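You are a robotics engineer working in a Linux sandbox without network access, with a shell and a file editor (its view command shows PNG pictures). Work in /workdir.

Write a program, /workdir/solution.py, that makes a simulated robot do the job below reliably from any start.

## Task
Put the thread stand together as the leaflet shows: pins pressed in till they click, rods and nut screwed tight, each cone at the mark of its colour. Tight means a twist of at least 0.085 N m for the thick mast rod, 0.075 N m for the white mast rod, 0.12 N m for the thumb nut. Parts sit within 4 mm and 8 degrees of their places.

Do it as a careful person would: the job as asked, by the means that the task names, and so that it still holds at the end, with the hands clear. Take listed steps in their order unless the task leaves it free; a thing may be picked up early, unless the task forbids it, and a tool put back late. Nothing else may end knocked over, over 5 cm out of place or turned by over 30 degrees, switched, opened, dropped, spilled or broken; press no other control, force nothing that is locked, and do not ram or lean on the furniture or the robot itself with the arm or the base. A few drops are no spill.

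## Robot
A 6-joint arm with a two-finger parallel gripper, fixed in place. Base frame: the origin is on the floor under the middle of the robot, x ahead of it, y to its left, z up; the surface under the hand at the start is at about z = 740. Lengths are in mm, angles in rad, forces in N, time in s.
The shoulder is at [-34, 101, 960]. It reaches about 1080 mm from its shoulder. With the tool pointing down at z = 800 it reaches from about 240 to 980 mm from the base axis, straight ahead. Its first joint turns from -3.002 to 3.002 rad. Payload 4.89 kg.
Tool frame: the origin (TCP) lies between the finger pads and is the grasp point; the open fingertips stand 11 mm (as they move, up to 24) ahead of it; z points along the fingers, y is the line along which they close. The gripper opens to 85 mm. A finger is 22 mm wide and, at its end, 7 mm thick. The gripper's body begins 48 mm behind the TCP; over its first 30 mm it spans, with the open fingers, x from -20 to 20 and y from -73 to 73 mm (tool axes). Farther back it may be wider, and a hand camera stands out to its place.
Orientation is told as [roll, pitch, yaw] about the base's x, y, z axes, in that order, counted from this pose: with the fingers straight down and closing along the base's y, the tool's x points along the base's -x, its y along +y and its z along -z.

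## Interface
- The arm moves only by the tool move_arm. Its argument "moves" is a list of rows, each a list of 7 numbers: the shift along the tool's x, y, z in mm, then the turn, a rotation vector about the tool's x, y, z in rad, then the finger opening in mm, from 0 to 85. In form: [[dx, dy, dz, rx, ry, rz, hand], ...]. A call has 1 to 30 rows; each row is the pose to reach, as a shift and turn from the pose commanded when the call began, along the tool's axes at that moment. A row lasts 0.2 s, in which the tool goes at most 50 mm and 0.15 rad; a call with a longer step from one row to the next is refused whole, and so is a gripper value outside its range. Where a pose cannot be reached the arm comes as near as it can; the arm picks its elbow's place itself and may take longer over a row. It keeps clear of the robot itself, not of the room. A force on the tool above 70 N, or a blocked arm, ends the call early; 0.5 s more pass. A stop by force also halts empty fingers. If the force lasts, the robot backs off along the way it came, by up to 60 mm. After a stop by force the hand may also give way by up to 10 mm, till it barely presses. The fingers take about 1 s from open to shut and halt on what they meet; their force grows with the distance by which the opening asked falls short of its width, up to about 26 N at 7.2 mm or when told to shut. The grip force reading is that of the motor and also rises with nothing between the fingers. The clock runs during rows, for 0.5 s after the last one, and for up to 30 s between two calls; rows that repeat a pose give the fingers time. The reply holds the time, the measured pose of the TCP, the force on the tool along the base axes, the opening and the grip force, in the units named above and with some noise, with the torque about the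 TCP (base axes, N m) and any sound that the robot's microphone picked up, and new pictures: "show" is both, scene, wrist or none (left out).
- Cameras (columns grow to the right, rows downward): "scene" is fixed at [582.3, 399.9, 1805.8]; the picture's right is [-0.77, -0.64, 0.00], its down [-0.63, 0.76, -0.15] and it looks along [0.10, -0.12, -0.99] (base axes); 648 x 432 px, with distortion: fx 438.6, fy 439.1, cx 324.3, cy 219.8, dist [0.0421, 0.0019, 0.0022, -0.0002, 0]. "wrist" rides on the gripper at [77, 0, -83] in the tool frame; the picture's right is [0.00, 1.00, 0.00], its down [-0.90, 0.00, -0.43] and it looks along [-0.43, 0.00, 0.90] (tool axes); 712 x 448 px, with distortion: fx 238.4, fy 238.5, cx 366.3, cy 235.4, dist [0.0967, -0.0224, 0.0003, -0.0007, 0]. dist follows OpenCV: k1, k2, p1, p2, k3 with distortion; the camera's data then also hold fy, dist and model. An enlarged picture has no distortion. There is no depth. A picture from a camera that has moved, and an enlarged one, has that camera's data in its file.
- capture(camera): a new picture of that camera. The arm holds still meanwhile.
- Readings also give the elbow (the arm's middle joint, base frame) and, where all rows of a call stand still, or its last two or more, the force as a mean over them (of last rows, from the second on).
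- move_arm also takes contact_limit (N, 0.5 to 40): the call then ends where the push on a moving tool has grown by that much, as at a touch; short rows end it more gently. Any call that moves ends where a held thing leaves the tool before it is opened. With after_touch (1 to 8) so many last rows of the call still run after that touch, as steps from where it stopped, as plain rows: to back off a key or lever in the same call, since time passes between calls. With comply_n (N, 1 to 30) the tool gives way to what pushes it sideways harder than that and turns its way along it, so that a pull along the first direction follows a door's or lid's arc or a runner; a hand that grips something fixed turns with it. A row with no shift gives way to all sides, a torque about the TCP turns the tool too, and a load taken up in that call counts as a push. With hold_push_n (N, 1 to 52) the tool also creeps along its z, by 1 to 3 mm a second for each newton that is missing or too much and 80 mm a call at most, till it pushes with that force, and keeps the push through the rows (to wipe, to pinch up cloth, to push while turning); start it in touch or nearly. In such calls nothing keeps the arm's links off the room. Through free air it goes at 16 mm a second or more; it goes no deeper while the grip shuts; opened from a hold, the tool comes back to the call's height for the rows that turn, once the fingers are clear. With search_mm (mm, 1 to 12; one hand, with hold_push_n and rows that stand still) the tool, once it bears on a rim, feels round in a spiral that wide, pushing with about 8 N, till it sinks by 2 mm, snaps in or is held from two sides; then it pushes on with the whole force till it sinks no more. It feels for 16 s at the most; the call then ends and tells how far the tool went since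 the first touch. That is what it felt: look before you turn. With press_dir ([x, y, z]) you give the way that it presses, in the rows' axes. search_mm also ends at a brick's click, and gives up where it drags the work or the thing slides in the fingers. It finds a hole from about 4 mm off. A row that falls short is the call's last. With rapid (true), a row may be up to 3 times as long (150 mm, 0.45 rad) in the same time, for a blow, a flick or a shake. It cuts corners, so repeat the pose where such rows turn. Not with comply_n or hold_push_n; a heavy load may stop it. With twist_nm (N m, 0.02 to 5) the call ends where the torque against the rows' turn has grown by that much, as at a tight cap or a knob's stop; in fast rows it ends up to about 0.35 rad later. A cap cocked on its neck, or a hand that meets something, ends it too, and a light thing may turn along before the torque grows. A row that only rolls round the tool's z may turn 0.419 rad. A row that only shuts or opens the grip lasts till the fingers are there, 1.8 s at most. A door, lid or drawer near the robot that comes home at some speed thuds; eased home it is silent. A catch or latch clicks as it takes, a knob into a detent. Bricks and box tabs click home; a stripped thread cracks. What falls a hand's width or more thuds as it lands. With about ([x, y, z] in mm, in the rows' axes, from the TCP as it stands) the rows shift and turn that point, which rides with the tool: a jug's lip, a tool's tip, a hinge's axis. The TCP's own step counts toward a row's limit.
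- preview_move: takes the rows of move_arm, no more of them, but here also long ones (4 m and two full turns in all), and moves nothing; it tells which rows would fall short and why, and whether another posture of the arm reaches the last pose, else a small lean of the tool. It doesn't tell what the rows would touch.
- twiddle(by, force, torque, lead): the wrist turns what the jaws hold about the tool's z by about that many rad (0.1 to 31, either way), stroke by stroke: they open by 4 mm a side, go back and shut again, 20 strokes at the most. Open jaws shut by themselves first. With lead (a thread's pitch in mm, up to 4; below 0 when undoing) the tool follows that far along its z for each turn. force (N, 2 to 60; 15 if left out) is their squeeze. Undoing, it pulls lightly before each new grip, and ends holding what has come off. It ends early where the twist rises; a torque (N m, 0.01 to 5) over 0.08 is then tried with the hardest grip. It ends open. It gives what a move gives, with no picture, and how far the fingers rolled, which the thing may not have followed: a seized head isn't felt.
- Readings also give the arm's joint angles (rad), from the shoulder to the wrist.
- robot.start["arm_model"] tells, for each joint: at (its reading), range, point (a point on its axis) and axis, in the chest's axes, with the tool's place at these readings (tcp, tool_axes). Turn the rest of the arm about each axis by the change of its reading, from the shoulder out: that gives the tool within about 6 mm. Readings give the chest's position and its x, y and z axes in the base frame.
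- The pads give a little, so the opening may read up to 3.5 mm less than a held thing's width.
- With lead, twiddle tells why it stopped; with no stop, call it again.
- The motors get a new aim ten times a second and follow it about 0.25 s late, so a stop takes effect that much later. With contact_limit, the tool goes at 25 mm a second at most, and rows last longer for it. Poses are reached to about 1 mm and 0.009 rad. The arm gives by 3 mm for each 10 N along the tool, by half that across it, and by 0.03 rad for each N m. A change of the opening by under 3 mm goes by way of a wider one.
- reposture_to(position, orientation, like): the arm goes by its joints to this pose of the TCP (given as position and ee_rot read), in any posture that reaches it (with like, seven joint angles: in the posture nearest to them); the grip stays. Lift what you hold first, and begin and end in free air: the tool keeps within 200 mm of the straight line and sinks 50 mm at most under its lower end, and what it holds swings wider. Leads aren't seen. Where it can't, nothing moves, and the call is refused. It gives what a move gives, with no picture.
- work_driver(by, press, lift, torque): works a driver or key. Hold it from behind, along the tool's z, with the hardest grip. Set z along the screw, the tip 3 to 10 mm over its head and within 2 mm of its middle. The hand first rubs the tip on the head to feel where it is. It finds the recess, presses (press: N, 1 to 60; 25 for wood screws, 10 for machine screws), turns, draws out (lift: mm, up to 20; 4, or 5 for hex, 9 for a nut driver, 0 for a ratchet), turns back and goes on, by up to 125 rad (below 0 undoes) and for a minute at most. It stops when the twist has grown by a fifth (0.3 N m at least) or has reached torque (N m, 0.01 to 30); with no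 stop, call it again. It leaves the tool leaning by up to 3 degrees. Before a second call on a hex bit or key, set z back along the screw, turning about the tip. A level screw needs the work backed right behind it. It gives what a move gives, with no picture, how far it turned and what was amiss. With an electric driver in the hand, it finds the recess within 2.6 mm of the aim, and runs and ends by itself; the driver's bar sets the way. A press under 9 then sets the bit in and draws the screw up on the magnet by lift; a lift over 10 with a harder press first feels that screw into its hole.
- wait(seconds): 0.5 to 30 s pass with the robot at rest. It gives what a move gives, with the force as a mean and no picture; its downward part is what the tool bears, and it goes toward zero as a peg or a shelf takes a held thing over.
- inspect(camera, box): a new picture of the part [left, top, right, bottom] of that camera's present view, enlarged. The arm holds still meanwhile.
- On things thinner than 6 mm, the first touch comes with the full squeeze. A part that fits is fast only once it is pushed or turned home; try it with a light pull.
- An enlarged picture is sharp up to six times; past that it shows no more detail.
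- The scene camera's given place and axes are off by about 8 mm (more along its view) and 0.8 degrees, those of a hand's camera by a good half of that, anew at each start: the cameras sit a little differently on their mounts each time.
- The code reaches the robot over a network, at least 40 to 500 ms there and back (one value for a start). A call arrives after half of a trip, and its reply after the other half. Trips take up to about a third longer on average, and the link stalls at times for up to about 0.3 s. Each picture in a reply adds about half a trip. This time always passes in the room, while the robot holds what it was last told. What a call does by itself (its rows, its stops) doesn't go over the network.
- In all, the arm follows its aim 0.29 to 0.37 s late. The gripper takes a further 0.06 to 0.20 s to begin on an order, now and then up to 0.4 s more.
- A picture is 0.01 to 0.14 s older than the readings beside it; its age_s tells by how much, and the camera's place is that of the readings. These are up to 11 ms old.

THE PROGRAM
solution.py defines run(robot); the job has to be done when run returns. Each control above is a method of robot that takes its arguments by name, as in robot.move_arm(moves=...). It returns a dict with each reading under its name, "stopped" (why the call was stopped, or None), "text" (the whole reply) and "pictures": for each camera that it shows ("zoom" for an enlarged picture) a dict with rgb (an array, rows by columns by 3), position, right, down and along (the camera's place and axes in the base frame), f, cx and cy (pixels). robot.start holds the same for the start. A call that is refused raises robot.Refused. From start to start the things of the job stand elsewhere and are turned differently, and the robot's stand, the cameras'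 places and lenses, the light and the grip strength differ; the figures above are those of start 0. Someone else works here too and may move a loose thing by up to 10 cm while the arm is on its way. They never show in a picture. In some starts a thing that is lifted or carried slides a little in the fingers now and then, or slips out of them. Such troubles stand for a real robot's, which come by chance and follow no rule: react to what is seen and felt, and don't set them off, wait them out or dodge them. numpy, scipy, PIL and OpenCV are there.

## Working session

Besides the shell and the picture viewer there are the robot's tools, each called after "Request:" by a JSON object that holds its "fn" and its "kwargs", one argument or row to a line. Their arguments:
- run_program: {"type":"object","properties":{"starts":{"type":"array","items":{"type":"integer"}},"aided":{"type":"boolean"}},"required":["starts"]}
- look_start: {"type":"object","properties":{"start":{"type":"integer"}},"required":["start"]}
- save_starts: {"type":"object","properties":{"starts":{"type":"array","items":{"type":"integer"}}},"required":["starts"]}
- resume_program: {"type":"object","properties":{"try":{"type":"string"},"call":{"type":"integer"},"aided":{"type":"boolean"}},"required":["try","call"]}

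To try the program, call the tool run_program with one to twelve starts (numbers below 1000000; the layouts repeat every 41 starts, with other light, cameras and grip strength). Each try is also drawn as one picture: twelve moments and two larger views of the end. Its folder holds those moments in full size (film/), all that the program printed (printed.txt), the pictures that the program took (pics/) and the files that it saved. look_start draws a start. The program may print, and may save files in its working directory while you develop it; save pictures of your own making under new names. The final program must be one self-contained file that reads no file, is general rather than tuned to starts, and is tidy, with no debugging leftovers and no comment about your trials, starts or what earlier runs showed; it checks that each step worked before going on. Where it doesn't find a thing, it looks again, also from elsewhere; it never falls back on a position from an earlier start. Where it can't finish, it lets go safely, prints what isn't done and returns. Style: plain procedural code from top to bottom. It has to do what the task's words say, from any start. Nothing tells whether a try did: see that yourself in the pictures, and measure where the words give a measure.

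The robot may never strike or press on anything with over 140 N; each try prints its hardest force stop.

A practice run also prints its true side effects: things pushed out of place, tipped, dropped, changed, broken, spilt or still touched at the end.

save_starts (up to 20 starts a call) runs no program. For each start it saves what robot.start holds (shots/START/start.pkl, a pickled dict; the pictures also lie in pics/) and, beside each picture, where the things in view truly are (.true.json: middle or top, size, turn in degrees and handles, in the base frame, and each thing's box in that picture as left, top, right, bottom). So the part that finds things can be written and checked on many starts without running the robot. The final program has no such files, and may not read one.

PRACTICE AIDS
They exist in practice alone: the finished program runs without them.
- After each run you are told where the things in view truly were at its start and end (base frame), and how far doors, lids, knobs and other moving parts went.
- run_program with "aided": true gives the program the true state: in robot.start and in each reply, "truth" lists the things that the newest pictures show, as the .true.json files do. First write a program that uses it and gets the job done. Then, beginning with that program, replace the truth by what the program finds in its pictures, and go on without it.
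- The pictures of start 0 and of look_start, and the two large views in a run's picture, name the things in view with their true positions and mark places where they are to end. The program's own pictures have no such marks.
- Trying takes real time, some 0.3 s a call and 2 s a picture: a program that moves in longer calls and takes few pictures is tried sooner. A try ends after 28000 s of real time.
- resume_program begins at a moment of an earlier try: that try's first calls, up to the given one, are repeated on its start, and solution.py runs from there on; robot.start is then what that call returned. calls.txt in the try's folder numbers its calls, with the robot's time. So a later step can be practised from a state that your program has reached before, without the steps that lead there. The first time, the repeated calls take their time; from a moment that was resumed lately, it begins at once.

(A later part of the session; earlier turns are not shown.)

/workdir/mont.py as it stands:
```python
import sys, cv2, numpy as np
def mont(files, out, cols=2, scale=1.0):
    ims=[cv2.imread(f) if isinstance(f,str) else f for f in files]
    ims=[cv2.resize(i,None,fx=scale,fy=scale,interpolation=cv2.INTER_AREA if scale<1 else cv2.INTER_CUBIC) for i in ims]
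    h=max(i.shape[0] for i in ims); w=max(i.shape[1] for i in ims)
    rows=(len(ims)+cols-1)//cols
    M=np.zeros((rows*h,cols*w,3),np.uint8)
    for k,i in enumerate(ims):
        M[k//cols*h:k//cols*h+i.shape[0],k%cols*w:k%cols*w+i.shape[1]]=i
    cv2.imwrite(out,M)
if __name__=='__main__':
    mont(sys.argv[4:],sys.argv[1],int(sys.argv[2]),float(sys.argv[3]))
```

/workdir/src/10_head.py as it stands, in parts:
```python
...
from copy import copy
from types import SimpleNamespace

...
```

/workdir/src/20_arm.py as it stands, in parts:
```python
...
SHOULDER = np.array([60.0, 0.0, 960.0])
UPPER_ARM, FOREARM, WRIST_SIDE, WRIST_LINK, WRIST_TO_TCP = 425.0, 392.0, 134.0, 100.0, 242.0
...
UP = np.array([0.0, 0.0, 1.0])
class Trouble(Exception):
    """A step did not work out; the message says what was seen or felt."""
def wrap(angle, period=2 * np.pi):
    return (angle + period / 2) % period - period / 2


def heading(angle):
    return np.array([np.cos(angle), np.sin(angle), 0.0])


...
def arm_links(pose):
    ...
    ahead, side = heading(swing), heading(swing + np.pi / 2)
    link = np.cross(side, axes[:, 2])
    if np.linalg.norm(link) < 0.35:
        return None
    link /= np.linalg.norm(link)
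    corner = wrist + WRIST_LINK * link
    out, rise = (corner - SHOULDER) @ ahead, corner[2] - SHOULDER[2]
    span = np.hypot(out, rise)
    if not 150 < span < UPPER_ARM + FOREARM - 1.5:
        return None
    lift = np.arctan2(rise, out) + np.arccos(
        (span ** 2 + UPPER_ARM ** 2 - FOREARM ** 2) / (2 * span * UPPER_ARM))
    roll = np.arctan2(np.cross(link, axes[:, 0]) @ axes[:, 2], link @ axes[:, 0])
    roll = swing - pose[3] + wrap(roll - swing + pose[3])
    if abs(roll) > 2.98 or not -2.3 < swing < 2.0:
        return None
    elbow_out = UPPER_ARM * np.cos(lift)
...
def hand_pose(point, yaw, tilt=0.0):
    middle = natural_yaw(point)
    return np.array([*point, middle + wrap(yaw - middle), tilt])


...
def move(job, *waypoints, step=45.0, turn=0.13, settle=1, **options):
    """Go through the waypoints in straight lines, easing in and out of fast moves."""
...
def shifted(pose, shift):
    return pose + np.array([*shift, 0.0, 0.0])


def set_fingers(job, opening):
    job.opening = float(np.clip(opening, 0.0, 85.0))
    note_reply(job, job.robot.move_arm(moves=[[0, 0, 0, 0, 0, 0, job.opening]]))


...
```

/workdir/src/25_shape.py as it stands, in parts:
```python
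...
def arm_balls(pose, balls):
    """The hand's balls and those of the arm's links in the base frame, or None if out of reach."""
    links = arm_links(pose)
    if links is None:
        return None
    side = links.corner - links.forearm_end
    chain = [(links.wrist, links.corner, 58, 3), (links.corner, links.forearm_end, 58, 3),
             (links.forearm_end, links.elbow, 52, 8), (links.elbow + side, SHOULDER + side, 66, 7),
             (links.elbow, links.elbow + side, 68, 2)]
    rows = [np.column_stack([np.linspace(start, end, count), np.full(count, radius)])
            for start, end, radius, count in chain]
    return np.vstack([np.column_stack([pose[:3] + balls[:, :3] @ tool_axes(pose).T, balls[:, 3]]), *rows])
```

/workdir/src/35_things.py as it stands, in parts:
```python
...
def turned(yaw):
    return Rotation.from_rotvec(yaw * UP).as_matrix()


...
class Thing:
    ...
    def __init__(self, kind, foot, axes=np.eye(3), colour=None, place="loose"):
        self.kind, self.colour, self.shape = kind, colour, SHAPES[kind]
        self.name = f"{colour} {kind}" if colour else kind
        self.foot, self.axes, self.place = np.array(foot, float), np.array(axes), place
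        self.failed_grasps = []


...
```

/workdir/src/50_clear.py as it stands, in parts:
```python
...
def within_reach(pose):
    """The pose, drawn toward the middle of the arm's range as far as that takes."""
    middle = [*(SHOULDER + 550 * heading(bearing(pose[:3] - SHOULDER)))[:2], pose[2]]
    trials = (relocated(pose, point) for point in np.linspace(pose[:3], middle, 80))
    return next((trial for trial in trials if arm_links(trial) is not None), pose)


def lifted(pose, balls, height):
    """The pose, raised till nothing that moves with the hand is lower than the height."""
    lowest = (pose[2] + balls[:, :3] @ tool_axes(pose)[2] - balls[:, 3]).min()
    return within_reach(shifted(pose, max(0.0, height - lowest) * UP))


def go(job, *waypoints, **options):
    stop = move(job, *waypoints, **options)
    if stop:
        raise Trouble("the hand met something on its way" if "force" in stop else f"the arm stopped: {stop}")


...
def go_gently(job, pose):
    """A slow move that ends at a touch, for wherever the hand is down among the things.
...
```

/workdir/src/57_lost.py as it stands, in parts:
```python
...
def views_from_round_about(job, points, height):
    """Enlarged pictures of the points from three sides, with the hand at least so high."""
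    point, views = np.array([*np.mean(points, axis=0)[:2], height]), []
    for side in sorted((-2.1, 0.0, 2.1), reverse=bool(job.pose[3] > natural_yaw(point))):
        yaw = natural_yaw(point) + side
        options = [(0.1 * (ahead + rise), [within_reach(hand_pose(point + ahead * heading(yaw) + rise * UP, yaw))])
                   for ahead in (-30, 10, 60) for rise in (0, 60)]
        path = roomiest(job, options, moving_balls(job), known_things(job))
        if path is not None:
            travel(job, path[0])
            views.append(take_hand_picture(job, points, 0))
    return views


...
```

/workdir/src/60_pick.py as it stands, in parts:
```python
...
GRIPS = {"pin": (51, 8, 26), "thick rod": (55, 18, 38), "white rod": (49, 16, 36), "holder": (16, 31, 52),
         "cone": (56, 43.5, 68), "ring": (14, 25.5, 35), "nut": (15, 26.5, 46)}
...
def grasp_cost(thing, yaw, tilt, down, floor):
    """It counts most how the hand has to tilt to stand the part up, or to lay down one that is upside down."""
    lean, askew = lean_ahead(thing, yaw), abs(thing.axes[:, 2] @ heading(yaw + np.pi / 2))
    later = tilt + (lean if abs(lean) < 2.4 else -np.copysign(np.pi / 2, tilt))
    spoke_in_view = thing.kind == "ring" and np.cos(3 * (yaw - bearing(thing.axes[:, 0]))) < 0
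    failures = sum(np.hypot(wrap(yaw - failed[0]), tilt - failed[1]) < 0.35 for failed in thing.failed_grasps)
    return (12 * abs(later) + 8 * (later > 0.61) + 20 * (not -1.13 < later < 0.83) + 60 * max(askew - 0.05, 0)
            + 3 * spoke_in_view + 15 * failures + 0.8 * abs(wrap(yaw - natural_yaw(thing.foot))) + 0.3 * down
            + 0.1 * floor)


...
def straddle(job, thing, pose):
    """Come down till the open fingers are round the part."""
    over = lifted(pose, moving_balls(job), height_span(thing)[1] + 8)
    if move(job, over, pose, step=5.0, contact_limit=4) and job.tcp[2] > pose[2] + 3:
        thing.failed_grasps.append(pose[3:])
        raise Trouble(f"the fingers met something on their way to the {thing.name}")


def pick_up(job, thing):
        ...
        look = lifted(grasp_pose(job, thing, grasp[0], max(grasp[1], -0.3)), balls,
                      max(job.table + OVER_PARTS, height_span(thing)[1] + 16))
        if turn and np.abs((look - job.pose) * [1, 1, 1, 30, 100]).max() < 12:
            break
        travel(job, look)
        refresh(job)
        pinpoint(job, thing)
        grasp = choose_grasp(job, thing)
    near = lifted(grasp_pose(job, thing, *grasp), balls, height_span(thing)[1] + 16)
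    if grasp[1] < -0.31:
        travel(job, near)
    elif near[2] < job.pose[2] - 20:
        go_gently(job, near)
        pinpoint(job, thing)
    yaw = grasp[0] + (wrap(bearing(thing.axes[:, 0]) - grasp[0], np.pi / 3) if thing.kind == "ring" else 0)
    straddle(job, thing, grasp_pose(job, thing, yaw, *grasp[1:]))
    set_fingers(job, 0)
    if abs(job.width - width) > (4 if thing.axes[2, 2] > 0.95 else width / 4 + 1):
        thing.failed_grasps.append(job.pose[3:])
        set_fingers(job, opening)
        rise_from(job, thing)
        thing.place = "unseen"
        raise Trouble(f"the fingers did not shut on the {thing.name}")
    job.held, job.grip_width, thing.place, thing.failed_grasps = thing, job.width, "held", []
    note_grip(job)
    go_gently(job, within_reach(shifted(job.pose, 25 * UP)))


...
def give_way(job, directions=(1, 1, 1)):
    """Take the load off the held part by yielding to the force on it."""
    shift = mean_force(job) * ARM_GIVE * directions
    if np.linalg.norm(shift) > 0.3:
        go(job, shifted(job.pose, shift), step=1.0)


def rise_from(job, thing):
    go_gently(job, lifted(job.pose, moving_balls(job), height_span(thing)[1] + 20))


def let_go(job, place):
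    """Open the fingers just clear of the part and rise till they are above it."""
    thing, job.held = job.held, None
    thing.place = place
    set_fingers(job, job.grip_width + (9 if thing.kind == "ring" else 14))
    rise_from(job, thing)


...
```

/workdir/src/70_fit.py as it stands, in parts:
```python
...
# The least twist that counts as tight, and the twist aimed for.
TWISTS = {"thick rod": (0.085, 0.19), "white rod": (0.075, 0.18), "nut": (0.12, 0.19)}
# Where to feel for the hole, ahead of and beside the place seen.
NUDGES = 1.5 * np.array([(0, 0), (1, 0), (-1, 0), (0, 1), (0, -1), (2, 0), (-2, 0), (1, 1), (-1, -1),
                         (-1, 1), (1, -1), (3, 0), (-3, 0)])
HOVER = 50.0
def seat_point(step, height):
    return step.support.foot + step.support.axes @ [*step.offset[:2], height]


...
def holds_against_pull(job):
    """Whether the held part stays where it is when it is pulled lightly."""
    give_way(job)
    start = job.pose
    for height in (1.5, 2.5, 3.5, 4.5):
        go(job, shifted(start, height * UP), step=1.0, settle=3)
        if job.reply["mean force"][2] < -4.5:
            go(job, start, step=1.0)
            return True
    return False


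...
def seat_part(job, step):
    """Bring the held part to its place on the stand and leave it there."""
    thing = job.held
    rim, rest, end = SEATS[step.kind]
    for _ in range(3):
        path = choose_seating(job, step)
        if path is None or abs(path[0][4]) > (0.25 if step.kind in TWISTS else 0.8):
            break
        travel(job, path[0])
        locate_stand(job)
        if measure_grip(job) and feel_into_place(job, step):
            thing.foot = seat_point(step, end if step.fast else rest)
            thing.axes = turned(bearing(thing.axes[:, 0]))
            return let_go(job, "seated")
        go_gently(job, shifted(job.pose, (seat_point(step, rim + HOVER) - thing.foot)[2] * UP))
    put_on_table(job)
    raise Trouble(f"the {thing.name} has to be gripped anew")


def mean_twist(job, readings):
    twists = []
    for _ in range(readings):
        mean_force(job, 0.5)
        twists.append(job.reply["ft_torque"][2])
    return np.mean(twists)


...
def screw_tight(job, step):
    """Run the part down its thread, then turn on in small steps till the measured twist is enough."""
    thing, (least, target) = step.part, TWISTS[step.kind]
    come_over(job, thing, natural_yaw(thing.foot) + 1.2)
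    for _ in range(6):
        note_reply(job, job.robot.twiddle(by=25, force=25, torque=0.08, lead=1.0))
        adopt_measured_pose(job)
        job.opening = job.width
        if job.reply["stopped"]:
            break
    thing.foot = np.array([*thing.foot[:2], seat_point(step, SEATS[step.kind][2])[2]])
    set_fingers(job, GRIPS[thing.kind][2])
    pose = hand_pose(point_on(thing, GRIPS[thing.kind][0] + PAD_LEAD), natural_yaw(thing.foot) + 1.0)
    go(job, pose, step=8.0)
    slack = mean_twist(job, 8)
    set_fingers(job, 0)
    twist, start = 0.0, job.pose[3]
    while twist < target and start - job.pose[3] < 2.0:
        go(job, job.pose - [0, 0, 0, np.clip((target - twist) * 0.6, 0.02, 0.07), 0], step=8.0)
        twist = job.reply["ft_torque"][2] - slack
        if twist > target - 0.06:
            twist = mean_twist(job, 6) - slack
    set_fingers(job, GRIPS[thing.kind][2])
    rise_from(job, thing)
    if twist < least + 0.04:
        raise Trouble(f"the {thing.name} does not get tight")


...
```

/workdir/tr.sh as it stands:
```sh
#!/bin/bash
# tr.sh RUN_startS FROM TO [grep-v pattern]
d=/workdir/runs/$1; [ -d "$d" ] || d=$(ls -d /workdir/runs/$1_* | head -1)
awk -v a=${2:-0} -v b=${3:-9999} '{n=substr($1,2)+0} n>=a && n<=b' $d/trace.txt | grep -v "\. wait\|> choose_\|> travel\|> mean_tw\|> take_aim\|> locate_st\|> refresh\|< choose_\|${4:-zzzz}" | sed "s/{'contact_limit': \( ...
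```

Request:
{"fn": "run_program", "kwargs": {
  "starts": [7],
  "aided": true
}}

```text
start 7: the program ran to its end; ended at 34 s after 100 calls; force stops 0; side effects: none; picture: runs/023_start7/film.png
truly, at the start (base frame, mm): thread stand base middle [642.0, 263.0, 754.0], turned -99.0 degrees; cone holder middle [481.0, 355.0, 758.0], turned 147.0 degrees; red thread cone middle [902.0, 495.0, 782.0], turned 162.0 degrees; cone holder middle [692.0, 506.0, 758.0], turned -115.0 degrees; green thread cone middle [827.0, 387.0, 782.0], turned -122.0 degrees; cone holder middle [556.0, 605.0, 758.0], turned 8.0 degrees; blue thread cone middle [605.0, 476.0, 782.0], turned 120.0 degrees; thread guide ring middle [371.0, 14.0, 746.0], turned -52.0 degrees; spool pin middle [550.0, 121.0, 780.0], turned -106.0 degrees; spool pin middle [593.0, 109.0, 780.0], turned -106.0 degrees; thick mast rod middle [646.0, 94.0, 793.0], turned -106.0 degrees; white mast rod middle [699.0, 79.0, 793.0], turned -106.0 degrees; thumb nut middle [837.0, -22.0, 748.0], turned -155.0 degrees
truly, at the end (base frame, mm): thread stand base middle [642.0, 263.0, 754.0], turned -99.0 degrees; cone holder middle [481.0, 355.0, 758.0], turned 147.0 degrees; red thread cone middle [902.0, 495.0, 782.0], turned 162.0 degrees; cone holder middle [692.0, 506.0, 758.0], turned -115.0 degrees; green thread cone middle [827.0, 387.0, 782.0], turned -122.0 degrees; cone holder middle [556.0, 605.0, 758.0], turned 8.0 degrees; blue thread cone middle [605.0, 476.0, 782.0], turned 120.0 degrees; thread guide ring middle [371.0, 14.0, 746.0], turned -52.0 degrees; spool pin middle [550.0, 121.0, 780.0], turned -106.0 degrees; spool pin middle [593.0, 109.0, 780.0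], turned -106.0 degrees; thick mast rod middle [646.0, 94.0, 793.0], turned -106.0 degrees; white mast rod middle [699.0, 79.0, 793.0], turned -106.0 degrees; thumb nut middle [837.0, -22.0, 748.0], turned -155.0 degrees
-1.2 -1.05 330:ok(132,-152) 380:ok(171,-157) 430:ok(213,-159) 480:ok(257,-160) 530:ok(303,-161)
-1.2 1.0 380:ok(98,-153) 430:ok(151,-153) 480:ok(203,-153) 530:out255,rise-113 580:ok(307,-153)
-1.2 0.0 330:ok(202,42) 380:ok(256,42) 430:ok(309,42) 480:ok(361,42) 530:ok(413,42)
-0.6 -1.05 330:out132,rise-72 380:out171,rise-157 430:ok(213,-159) 480:ok(257,-160) 530:ok(303,-161)
-0.6 1.0 380:out98,rise-133 430:out151,rise-93 480:ok(203,-153) 530:ok(255,-153) 580:ok(307,-153)
-0.6 0.0 330:ok(202,42) 380:ok(256,42) 430:ok(309,42) 480:ok(361,42) 530:ok(413,42)
every row is in reach
0.0 -1.05 330:out132,rise-72 380:out171,rise-137 430:ok(213,-159) 480:ok(257,-160) 530:ok(303,-161)
0.0 1.0 380:out98,rise-133 430:out151,rise-73 480:ok(203,-153) 530:ok(255,-153) 580:ok(307,-153)
0.0 0.0 330:ok(202,42) 380:ok(256,42) 430:ok(309,42) 480:ok(361,42) 530:ok(413,42)
0.6 -1.05 330:ok(132,-152) 380:ok(171,-157) 430:ok(213,-159) 480:ok(257,-160) 530:ok(303,-161)
0.6 1.0 380:out98,rise-133 430:out151,rise-73 480:out203,rise-133 530:ok(255,-153) 580:ok(307,-153)
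0.6 0.0 330:ok(202,42) 380:ok(256,42) 430:ok(309,42) 480:ok(361,42) 530:ok(413,42)
1.2 -1.05 330:ok(132,-152) 380:ok(171,-157) 430:ok(213,-159) 480:ok(257,-160) 530:ok(303,-161)
1.2 1.0 380:out98,rise-133 430:out151,rise87 480:out203,rise-153 530:ok(255,-153) 580:ok(307,-153)
1.2 0.0 330:ok(202,42) 380:ok(256,42) 430:ok(309,42) 480:ok(361,42) 530:ok(413,42)
```

```bash
cd /workdir && grep -h "POSTURE\|new_spots \[\|DROP" runs/022_start8/trace.txt | awk '{n=substr($1,2)+0} n>440 && n<640' | cut -c1-260; ls runs/022_start8/spots*
```

```text
[442]       POSTURE pic 117 q=0.49 <holder loose [ 628.2 -179.3  743.4] lean63.6> 3 true-est=[-39.9 -97.3  22.6] ttilt=0 tyaw=-121.0
[448]       POSTURE pic 120 q=0.48 <holder loose [ 588.1 -240.3  742.2] lean85.4> 7 true-est=[ -9.9 -64.5  30.3] ttilt=0 tyaw=-121.0
[464]       POSTURE pic 128 q=0.41 <holder loose [ 560.4 -699.3  728.8] lean19.6> 2 true-est=[ 20.2 408.5  28.3] ttilt=0 tyaw=-121.0
[472]       POSTURE pic 132 q=0.68 <holder loose [ 788.8 -448.3  755. ] lean99.9> 4 true-est=[130.7 110.9   6.1] ttilt=0 tyaw=47.0
[485]     < new_spots [[ 841.1 -112.   739.7] [ 601.3 -290.6  739.7] [ 587.6 -236.3  739.7]] 1s
[491]       POSTURE pic 144 q=0.53 <holder loose [ 579.8 -290.7  764.7] lean122.9> 5 true-est=[-8.3 18.1 19. ] ttilt=0 tyaw=-121.0
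[505]       POSTURE pic 150 q=0.30 <holder loose [ 804.  -270.6  751. ] lean84.7> 1 true-est=[101.6 -64.    5.3] ttilt=0 tyaw=47.0
[511]       POSTURE pic 153 q=0.48 <holder loose [ 647.2 -206.1  736.5] lean72.2> 3 true-est=[-54.2 -83.2  32. ] ttilt=0 tyaw=-121.0
[517]       POSTURE pic 156 q=0.30 <holder loose [ 572.7 -224.6  796.2] lean89.9> 7 true-est=[ -1.1 -45.  -22.2] ttilt=0 tyaw=-121.0
[533]       POSTURE pic 164 q=0.42 <holder loose [ 562.9 -698.3  729.6] lean22.4> 2 true-est=[ 19.2 408.   27.8] ttilt=0 tyaw=-121.0
[541]       POSTURE pic 168 q=0.39 <holder loose [ 561.5 -701.7  729.9] lean24.2> 2 true-est=[ 19.8 409.6  27.7] ttilt=0 tyaw=-121.0
[554]     < new_spots [[ 840.7 -111.9  739.7] [ 601.  -290.1  739.7] [ 587.9 -236.7  739.7]] 0s
[560]       POSTURE pic 180 q=0.70 <holder loose [ 600.3 -279.   742.7] lean87.1> 5 true-est=[-17.    8.4  30.4] ttilt=0 tyaw=-121.0
[566]       POSTURE pic 183 q=0.23 <holder loose [ 830.6 -270.3  736.3] lean85.4> 1 true-est=[ 88.6 -67.4  20.2] ttilt=0 tyaw=47.0
[572]       POSTURE pic 186 q=0.50 <holder loose [ 628.1 -180.6  744. ] lean59.6> 3 true-est=[-40.4 -96.1  20.9] ttilt=0 tyaw=-121.0
[578]       POSTURE pic 189 q=0.31 <holder loose [ 613.7 -232.6  798.8] lean86.4> 7 true-est=[-35.9 -72.3 -26. ] ttilt=0 tyaw=-121.0
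[594]       POSTURE pic 197 q=0.41 <holder loose [ 560.4 -699.9  728.6] lean20.4> 2 true-est=[ 20.2 408.6  28.5] ttilt=0 tyaw=-121.0
[602]       POSTURE pic 201 q=0.54 <holder loose [ 787.7 -448.2  764.5] lean124.1> 4 true-est=[127.9 113.3   3.6] ttilt=0 tyaw=47.0
[615]     < new_spots [[ 840.7 -111.9  739.7] [ 600.9 -290.5  739.7] [ 587.6 -236.3  739.7]] 0s
[621]       POSTURE pic 213 q=0.68 <holder loose [ 601.1 -278.9  743.4] lean89.1> 5 true-est=[-17.6   8.3  30.3] ttilt=0 tyaw=-121.0
[627]       POSTURE pic 216 q=0.26 <holder loose [ 811.  -275.4  748.3] lean83.9> 1 true-est=[ 95.1 -59.5   7.8] ttilt=0 tyaw=47.0
[633]       POSTURE pic 219 q=0.46 <holder loose [ 631.8 -195.3  747.7] lean84.3> 3 true-est=[ -45.5 -106.4   24.5] ttilt=0 tyaw=-121.0
[639]       POSTURE pic 222 q=0.33 <holder loose [ 585.9 -241.   769.2] lean96.9> 7 true-est=[ -6.1 -63.5   6.9] ttilt=0 tyaw=-121.0
runs/022_start8/spots042.png
runs/022_start8/spots073.png
runs/022_start8/spots108.png
runs/022_start8/spots141.png
runs/022_start8/spots177.png
runs/022_start8/spots210.png
runs/022_start8/spots243.png
runs/022_start8/spots276.png
runs/022_start8/spots309.png
runs/022_start8/spots342.png
runs/022_start8/spots375.png
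```

```bash
cd /workdir && ./tr.sh 022_start8 484 487 | cut -c1-150; grep "^\[48[56]\]" runs/022_start8/trace.txt | cut -c1-150; python3 - <<'E'
import cv2,glob
from mont import mont
mont([cv2.imread('runs/022_start8/spots141.png'),cv2.imread(sorted(glob.glob('runs/022_start12/spots*'))[-1])],'tmp/a.png',2,0.6)
E
```

```text
[485] m 10 p=[449.5 -183.1 1041.3] F=[-0.2 0.5 -0.6] w=84.9 
[485] > new_spots 
[485] < new_spots [[ 841.1 -112. 739.7] [ 601.3 -290.6 739.7] [ 587.6 -236.3 739.7]] 1s
[485] NOTE 3 spots
[485] > examine <holder unseen [ 849.5 -227.7 864. ] lean17.2> [ 841.1 -112. 739.7] [-0.3 -0.2 1. ]
[485] < examine False 0s
[485] NOTE no
[485] > examine <holder unseen [ 849.5 -227.7 864. ] lean17.2> [ 601.3 -290.6 739.7] [-0.1 -0. 1. ]
[486] m 19 p=[627.7 -281.5 889.0] F=[-0.4 0.7 -0.9] w=84.9 
[485]     . move 10  t=1172.8 p=[449.5, -183.1, 1041.3] F=[-0.2, 0.5, -0.6] Tz=-0.02 w=84.9  
[485]     > new_spots 
[485]     < new_spots [[ 841.1 -112.   739.7] [ 601.3 -290.6  739.7] [ 587.6 -236.3  739.7]] 1s
[485]     NOTE 3 spots
[485]     > examine <holder unseen [ 849.5 -227.7  864. ] lean17.2> [ 841.1 -112.   739.7] [-0.3 -0.2  1. ]
[485]     < examine False 0s
[485]     NOTE no
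[485]     > examine <holder unseen [ 849.5 -227.7  864. ] lean17.2> [ 601.3 -290.6  739.7] [-0.1 -0.   1. ]
[485]       > travel [ 627.3 -282.4  889.7]/-2.82/0.00
[486]         . move 19  t=1178.1 p=[627.7, -281.5, 889.0] F=[-0.4, 0.7, -0.9] Tz=-0.01 w=84.9  
```

View /workdir/tmp/a.png

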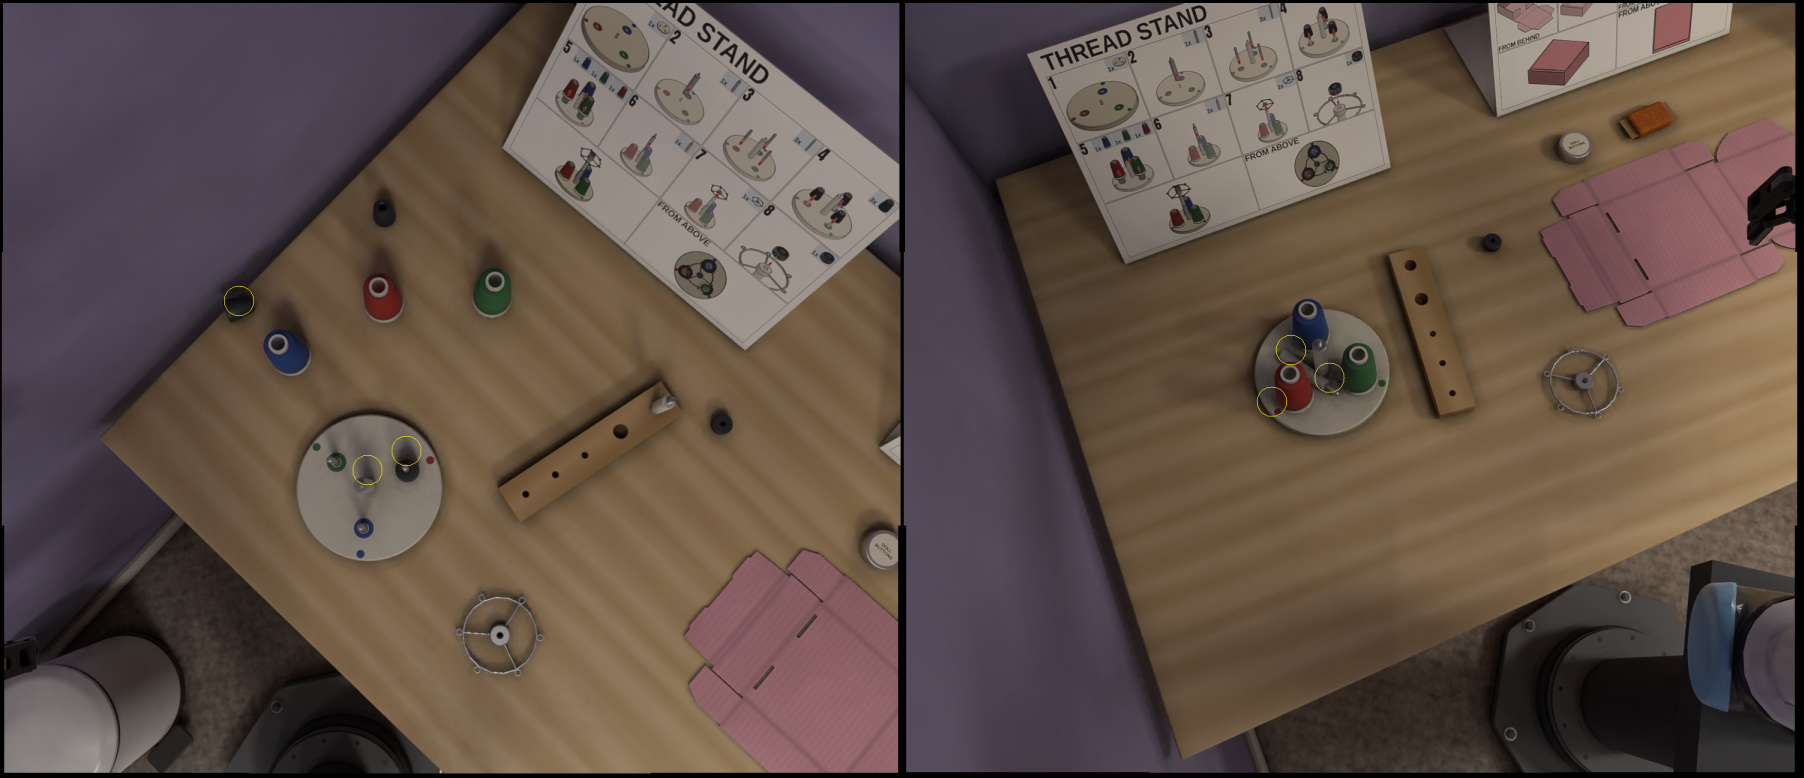

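```bash
cd /workdir && python3 - <<'E'
def sub(p,a,b):
    s=open(p).read(); assert s.count(a)==1,(p,a,s.count(a)); open(p,'w').write(s.replace(a,b))
sub('src/20_arm.py','''    if not 150 < span < UPPER_ARM + FOREARM - 1.5:''','''    if not 150 < span < UPPER_ARM + FOREARM - 1.5 or (rise < -20 and out < 265):''')
sub('src/25_shape.py','''    chain = [(links.wrist, links.corner, 58, 3), (links.corner, links.forearm_end, 58, 3),
             (links.forearm_end, links.elbow, 52, 8), (links.elbow + side, SHOULDER + side, 66, 7),
             (links.elbow, links.elbow + side, 68, 2)]''','''    chain = [(links.wrist, 1.25 * links.corner - 0.25 * links.wrist, 58, 4), (links.corner, links.forearm_end, 58, 3),
             (1.12 * links.forearm_end - 0.12 * links.elbow, links.elbow, 56, 9),
             (links.elbow + side, SHOULDER + side, 66, 7), (links.elbow, links.elbow + side, 68, 2)]''')
sub('src/70_fit.py','''    start = job.pose
    for height in (1.5, 2.5, 3.5, 4.5):
        go(job, shifted(start, height * UP), step=1.0, settle=3)
        if job.reply["mean force"][2] < -4.5:
            go(job, start, step=1.0)
            return True
    return False
''','''    level = job.tcp[2]
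    for _ in range(14):
        go(job, shifted(job.pose, UP), step=1.0, settle=3)
        if job.tcp[2] > level + 2.5:
            return False
        if job.reply["mean force"][2] < -4.5:
            break
    give_way(job)
    return True
''')
sub('src/70_fit.py','''        go_gently(job, shifted(job.pose, (seat_point(step, rim + HOVER) - thing.foot)[2] * UP))
''','''        if move(job, shifted(job.pose, (seat_point(step, rim + HOVER) - thing.foot)[2] * UP), step=5.0,
                contact_limit=9) and thing.foot[2] < seat_point(step, rim)[2]:
            give_way(job)
            let_go(job, "unseen")
            raise Trouble(f"the {thing.name} sticks")
''')
sub('src/70_fit.py','''    twist, start = 0.0, job.pose[3]
    while twist < target and start - job.pose[3] < 2.0:
        go(job, job.pose - [0, 0, 0, np.clip((target - twist) * 0.6, 0.02, 0.07), 0], step=8.0)
        twist = job.reply["ft_torque"][2] - slack
        if twist > target - 0.06:
            twist = mean_twist(job, 6) - slack
    set_fingers(job, GRIPS[thing.kind][2])
    rise_from(job, thing)
    if twist < least + 0.04:
''','''    twist, enough, start = 0.0, 0, job.pose[3]
    while twist < target and enough < 5 and start - job.pose[3] < 2.0:
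        go(job, job.pose - [0, 0, 0, np.clip((target - twist) * 0.6, 0.03, 0.07), 0], step=8.0)
        twist = job.reply["ft_torque"][2] - slack
        if twist > least:
            twist = mean_twist(job, 6) - slack
        enough += twist > least + TWIST_MARGIN
    set_fingers(job, GRIPS[thing.kind][2])
    rise_from(job, thing)
    if twist < target and enough < 2:
''')
sub('src/70_fit.py','''"nut": (0.12, 0.19)}
''','''"nut": (0.12, 0.19)}
TWIST_MARGIN = 0.035
''')
sub('src/70_fit.py','''then turn on in small steps till the measured twist is enough."""''','''then turn on in small steps till the measured twist reaches
    its target or, where the pads slip before that, has been well over the least several times."""''')
sub('src/60_pick.py','''        thing.failed_grasps.append(pose[3:])
''','')
sub('src/60_pick.py','''        thing.failed_grasps.append(job.pose[3:])
''','')
sub('src/60_pick.py','''    near = lifted(grasp_pose''','''    thing.tried_grasps.append(grasp)
    near = lifted(grasp_pose''')
sub('src/60_pick.py','''sum(np.hypot(wrap(yaw - failed[0]), tilt - failed[1]) < 0.35 for failed in thing.failed_grasps)''','''sum(np.hypot(wrap(yaw - tried[0]), tilt - tried[1]) < 0.35 for tried in thing.tried_grasps)''')
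sub('src/60_pick.py','thing.failed_grasps = thing','thing.tried_grasps = thing')
sub('src/35_things.py','self.failed_grasps','self.tried_grasps')
sub('src/57_lost.py','''        options = [(0.1 * (ahead + rise), [within_reach(hand_pose(point + ahead * heading(yaw) + rise * UP, yaw))])
                   for ahead in (-30, 10, 60) for rise in (0, 60)]
''','''        options = [(0.1 * np.linalg.norm(shift), [within_reach(hand_pose(point + turned(yaw) @ shift - 30 * heading(yaw), yaw))])
                   for shift in product((0, -45, 45, 90), (0, -50, 50, -100, 100), (0, 60))]
''')
sub('src/10_head.py','from types','from itertools import product\nfrom types')
E
./build.sh dev/trace.py
```

```text
1958 solution.py
```

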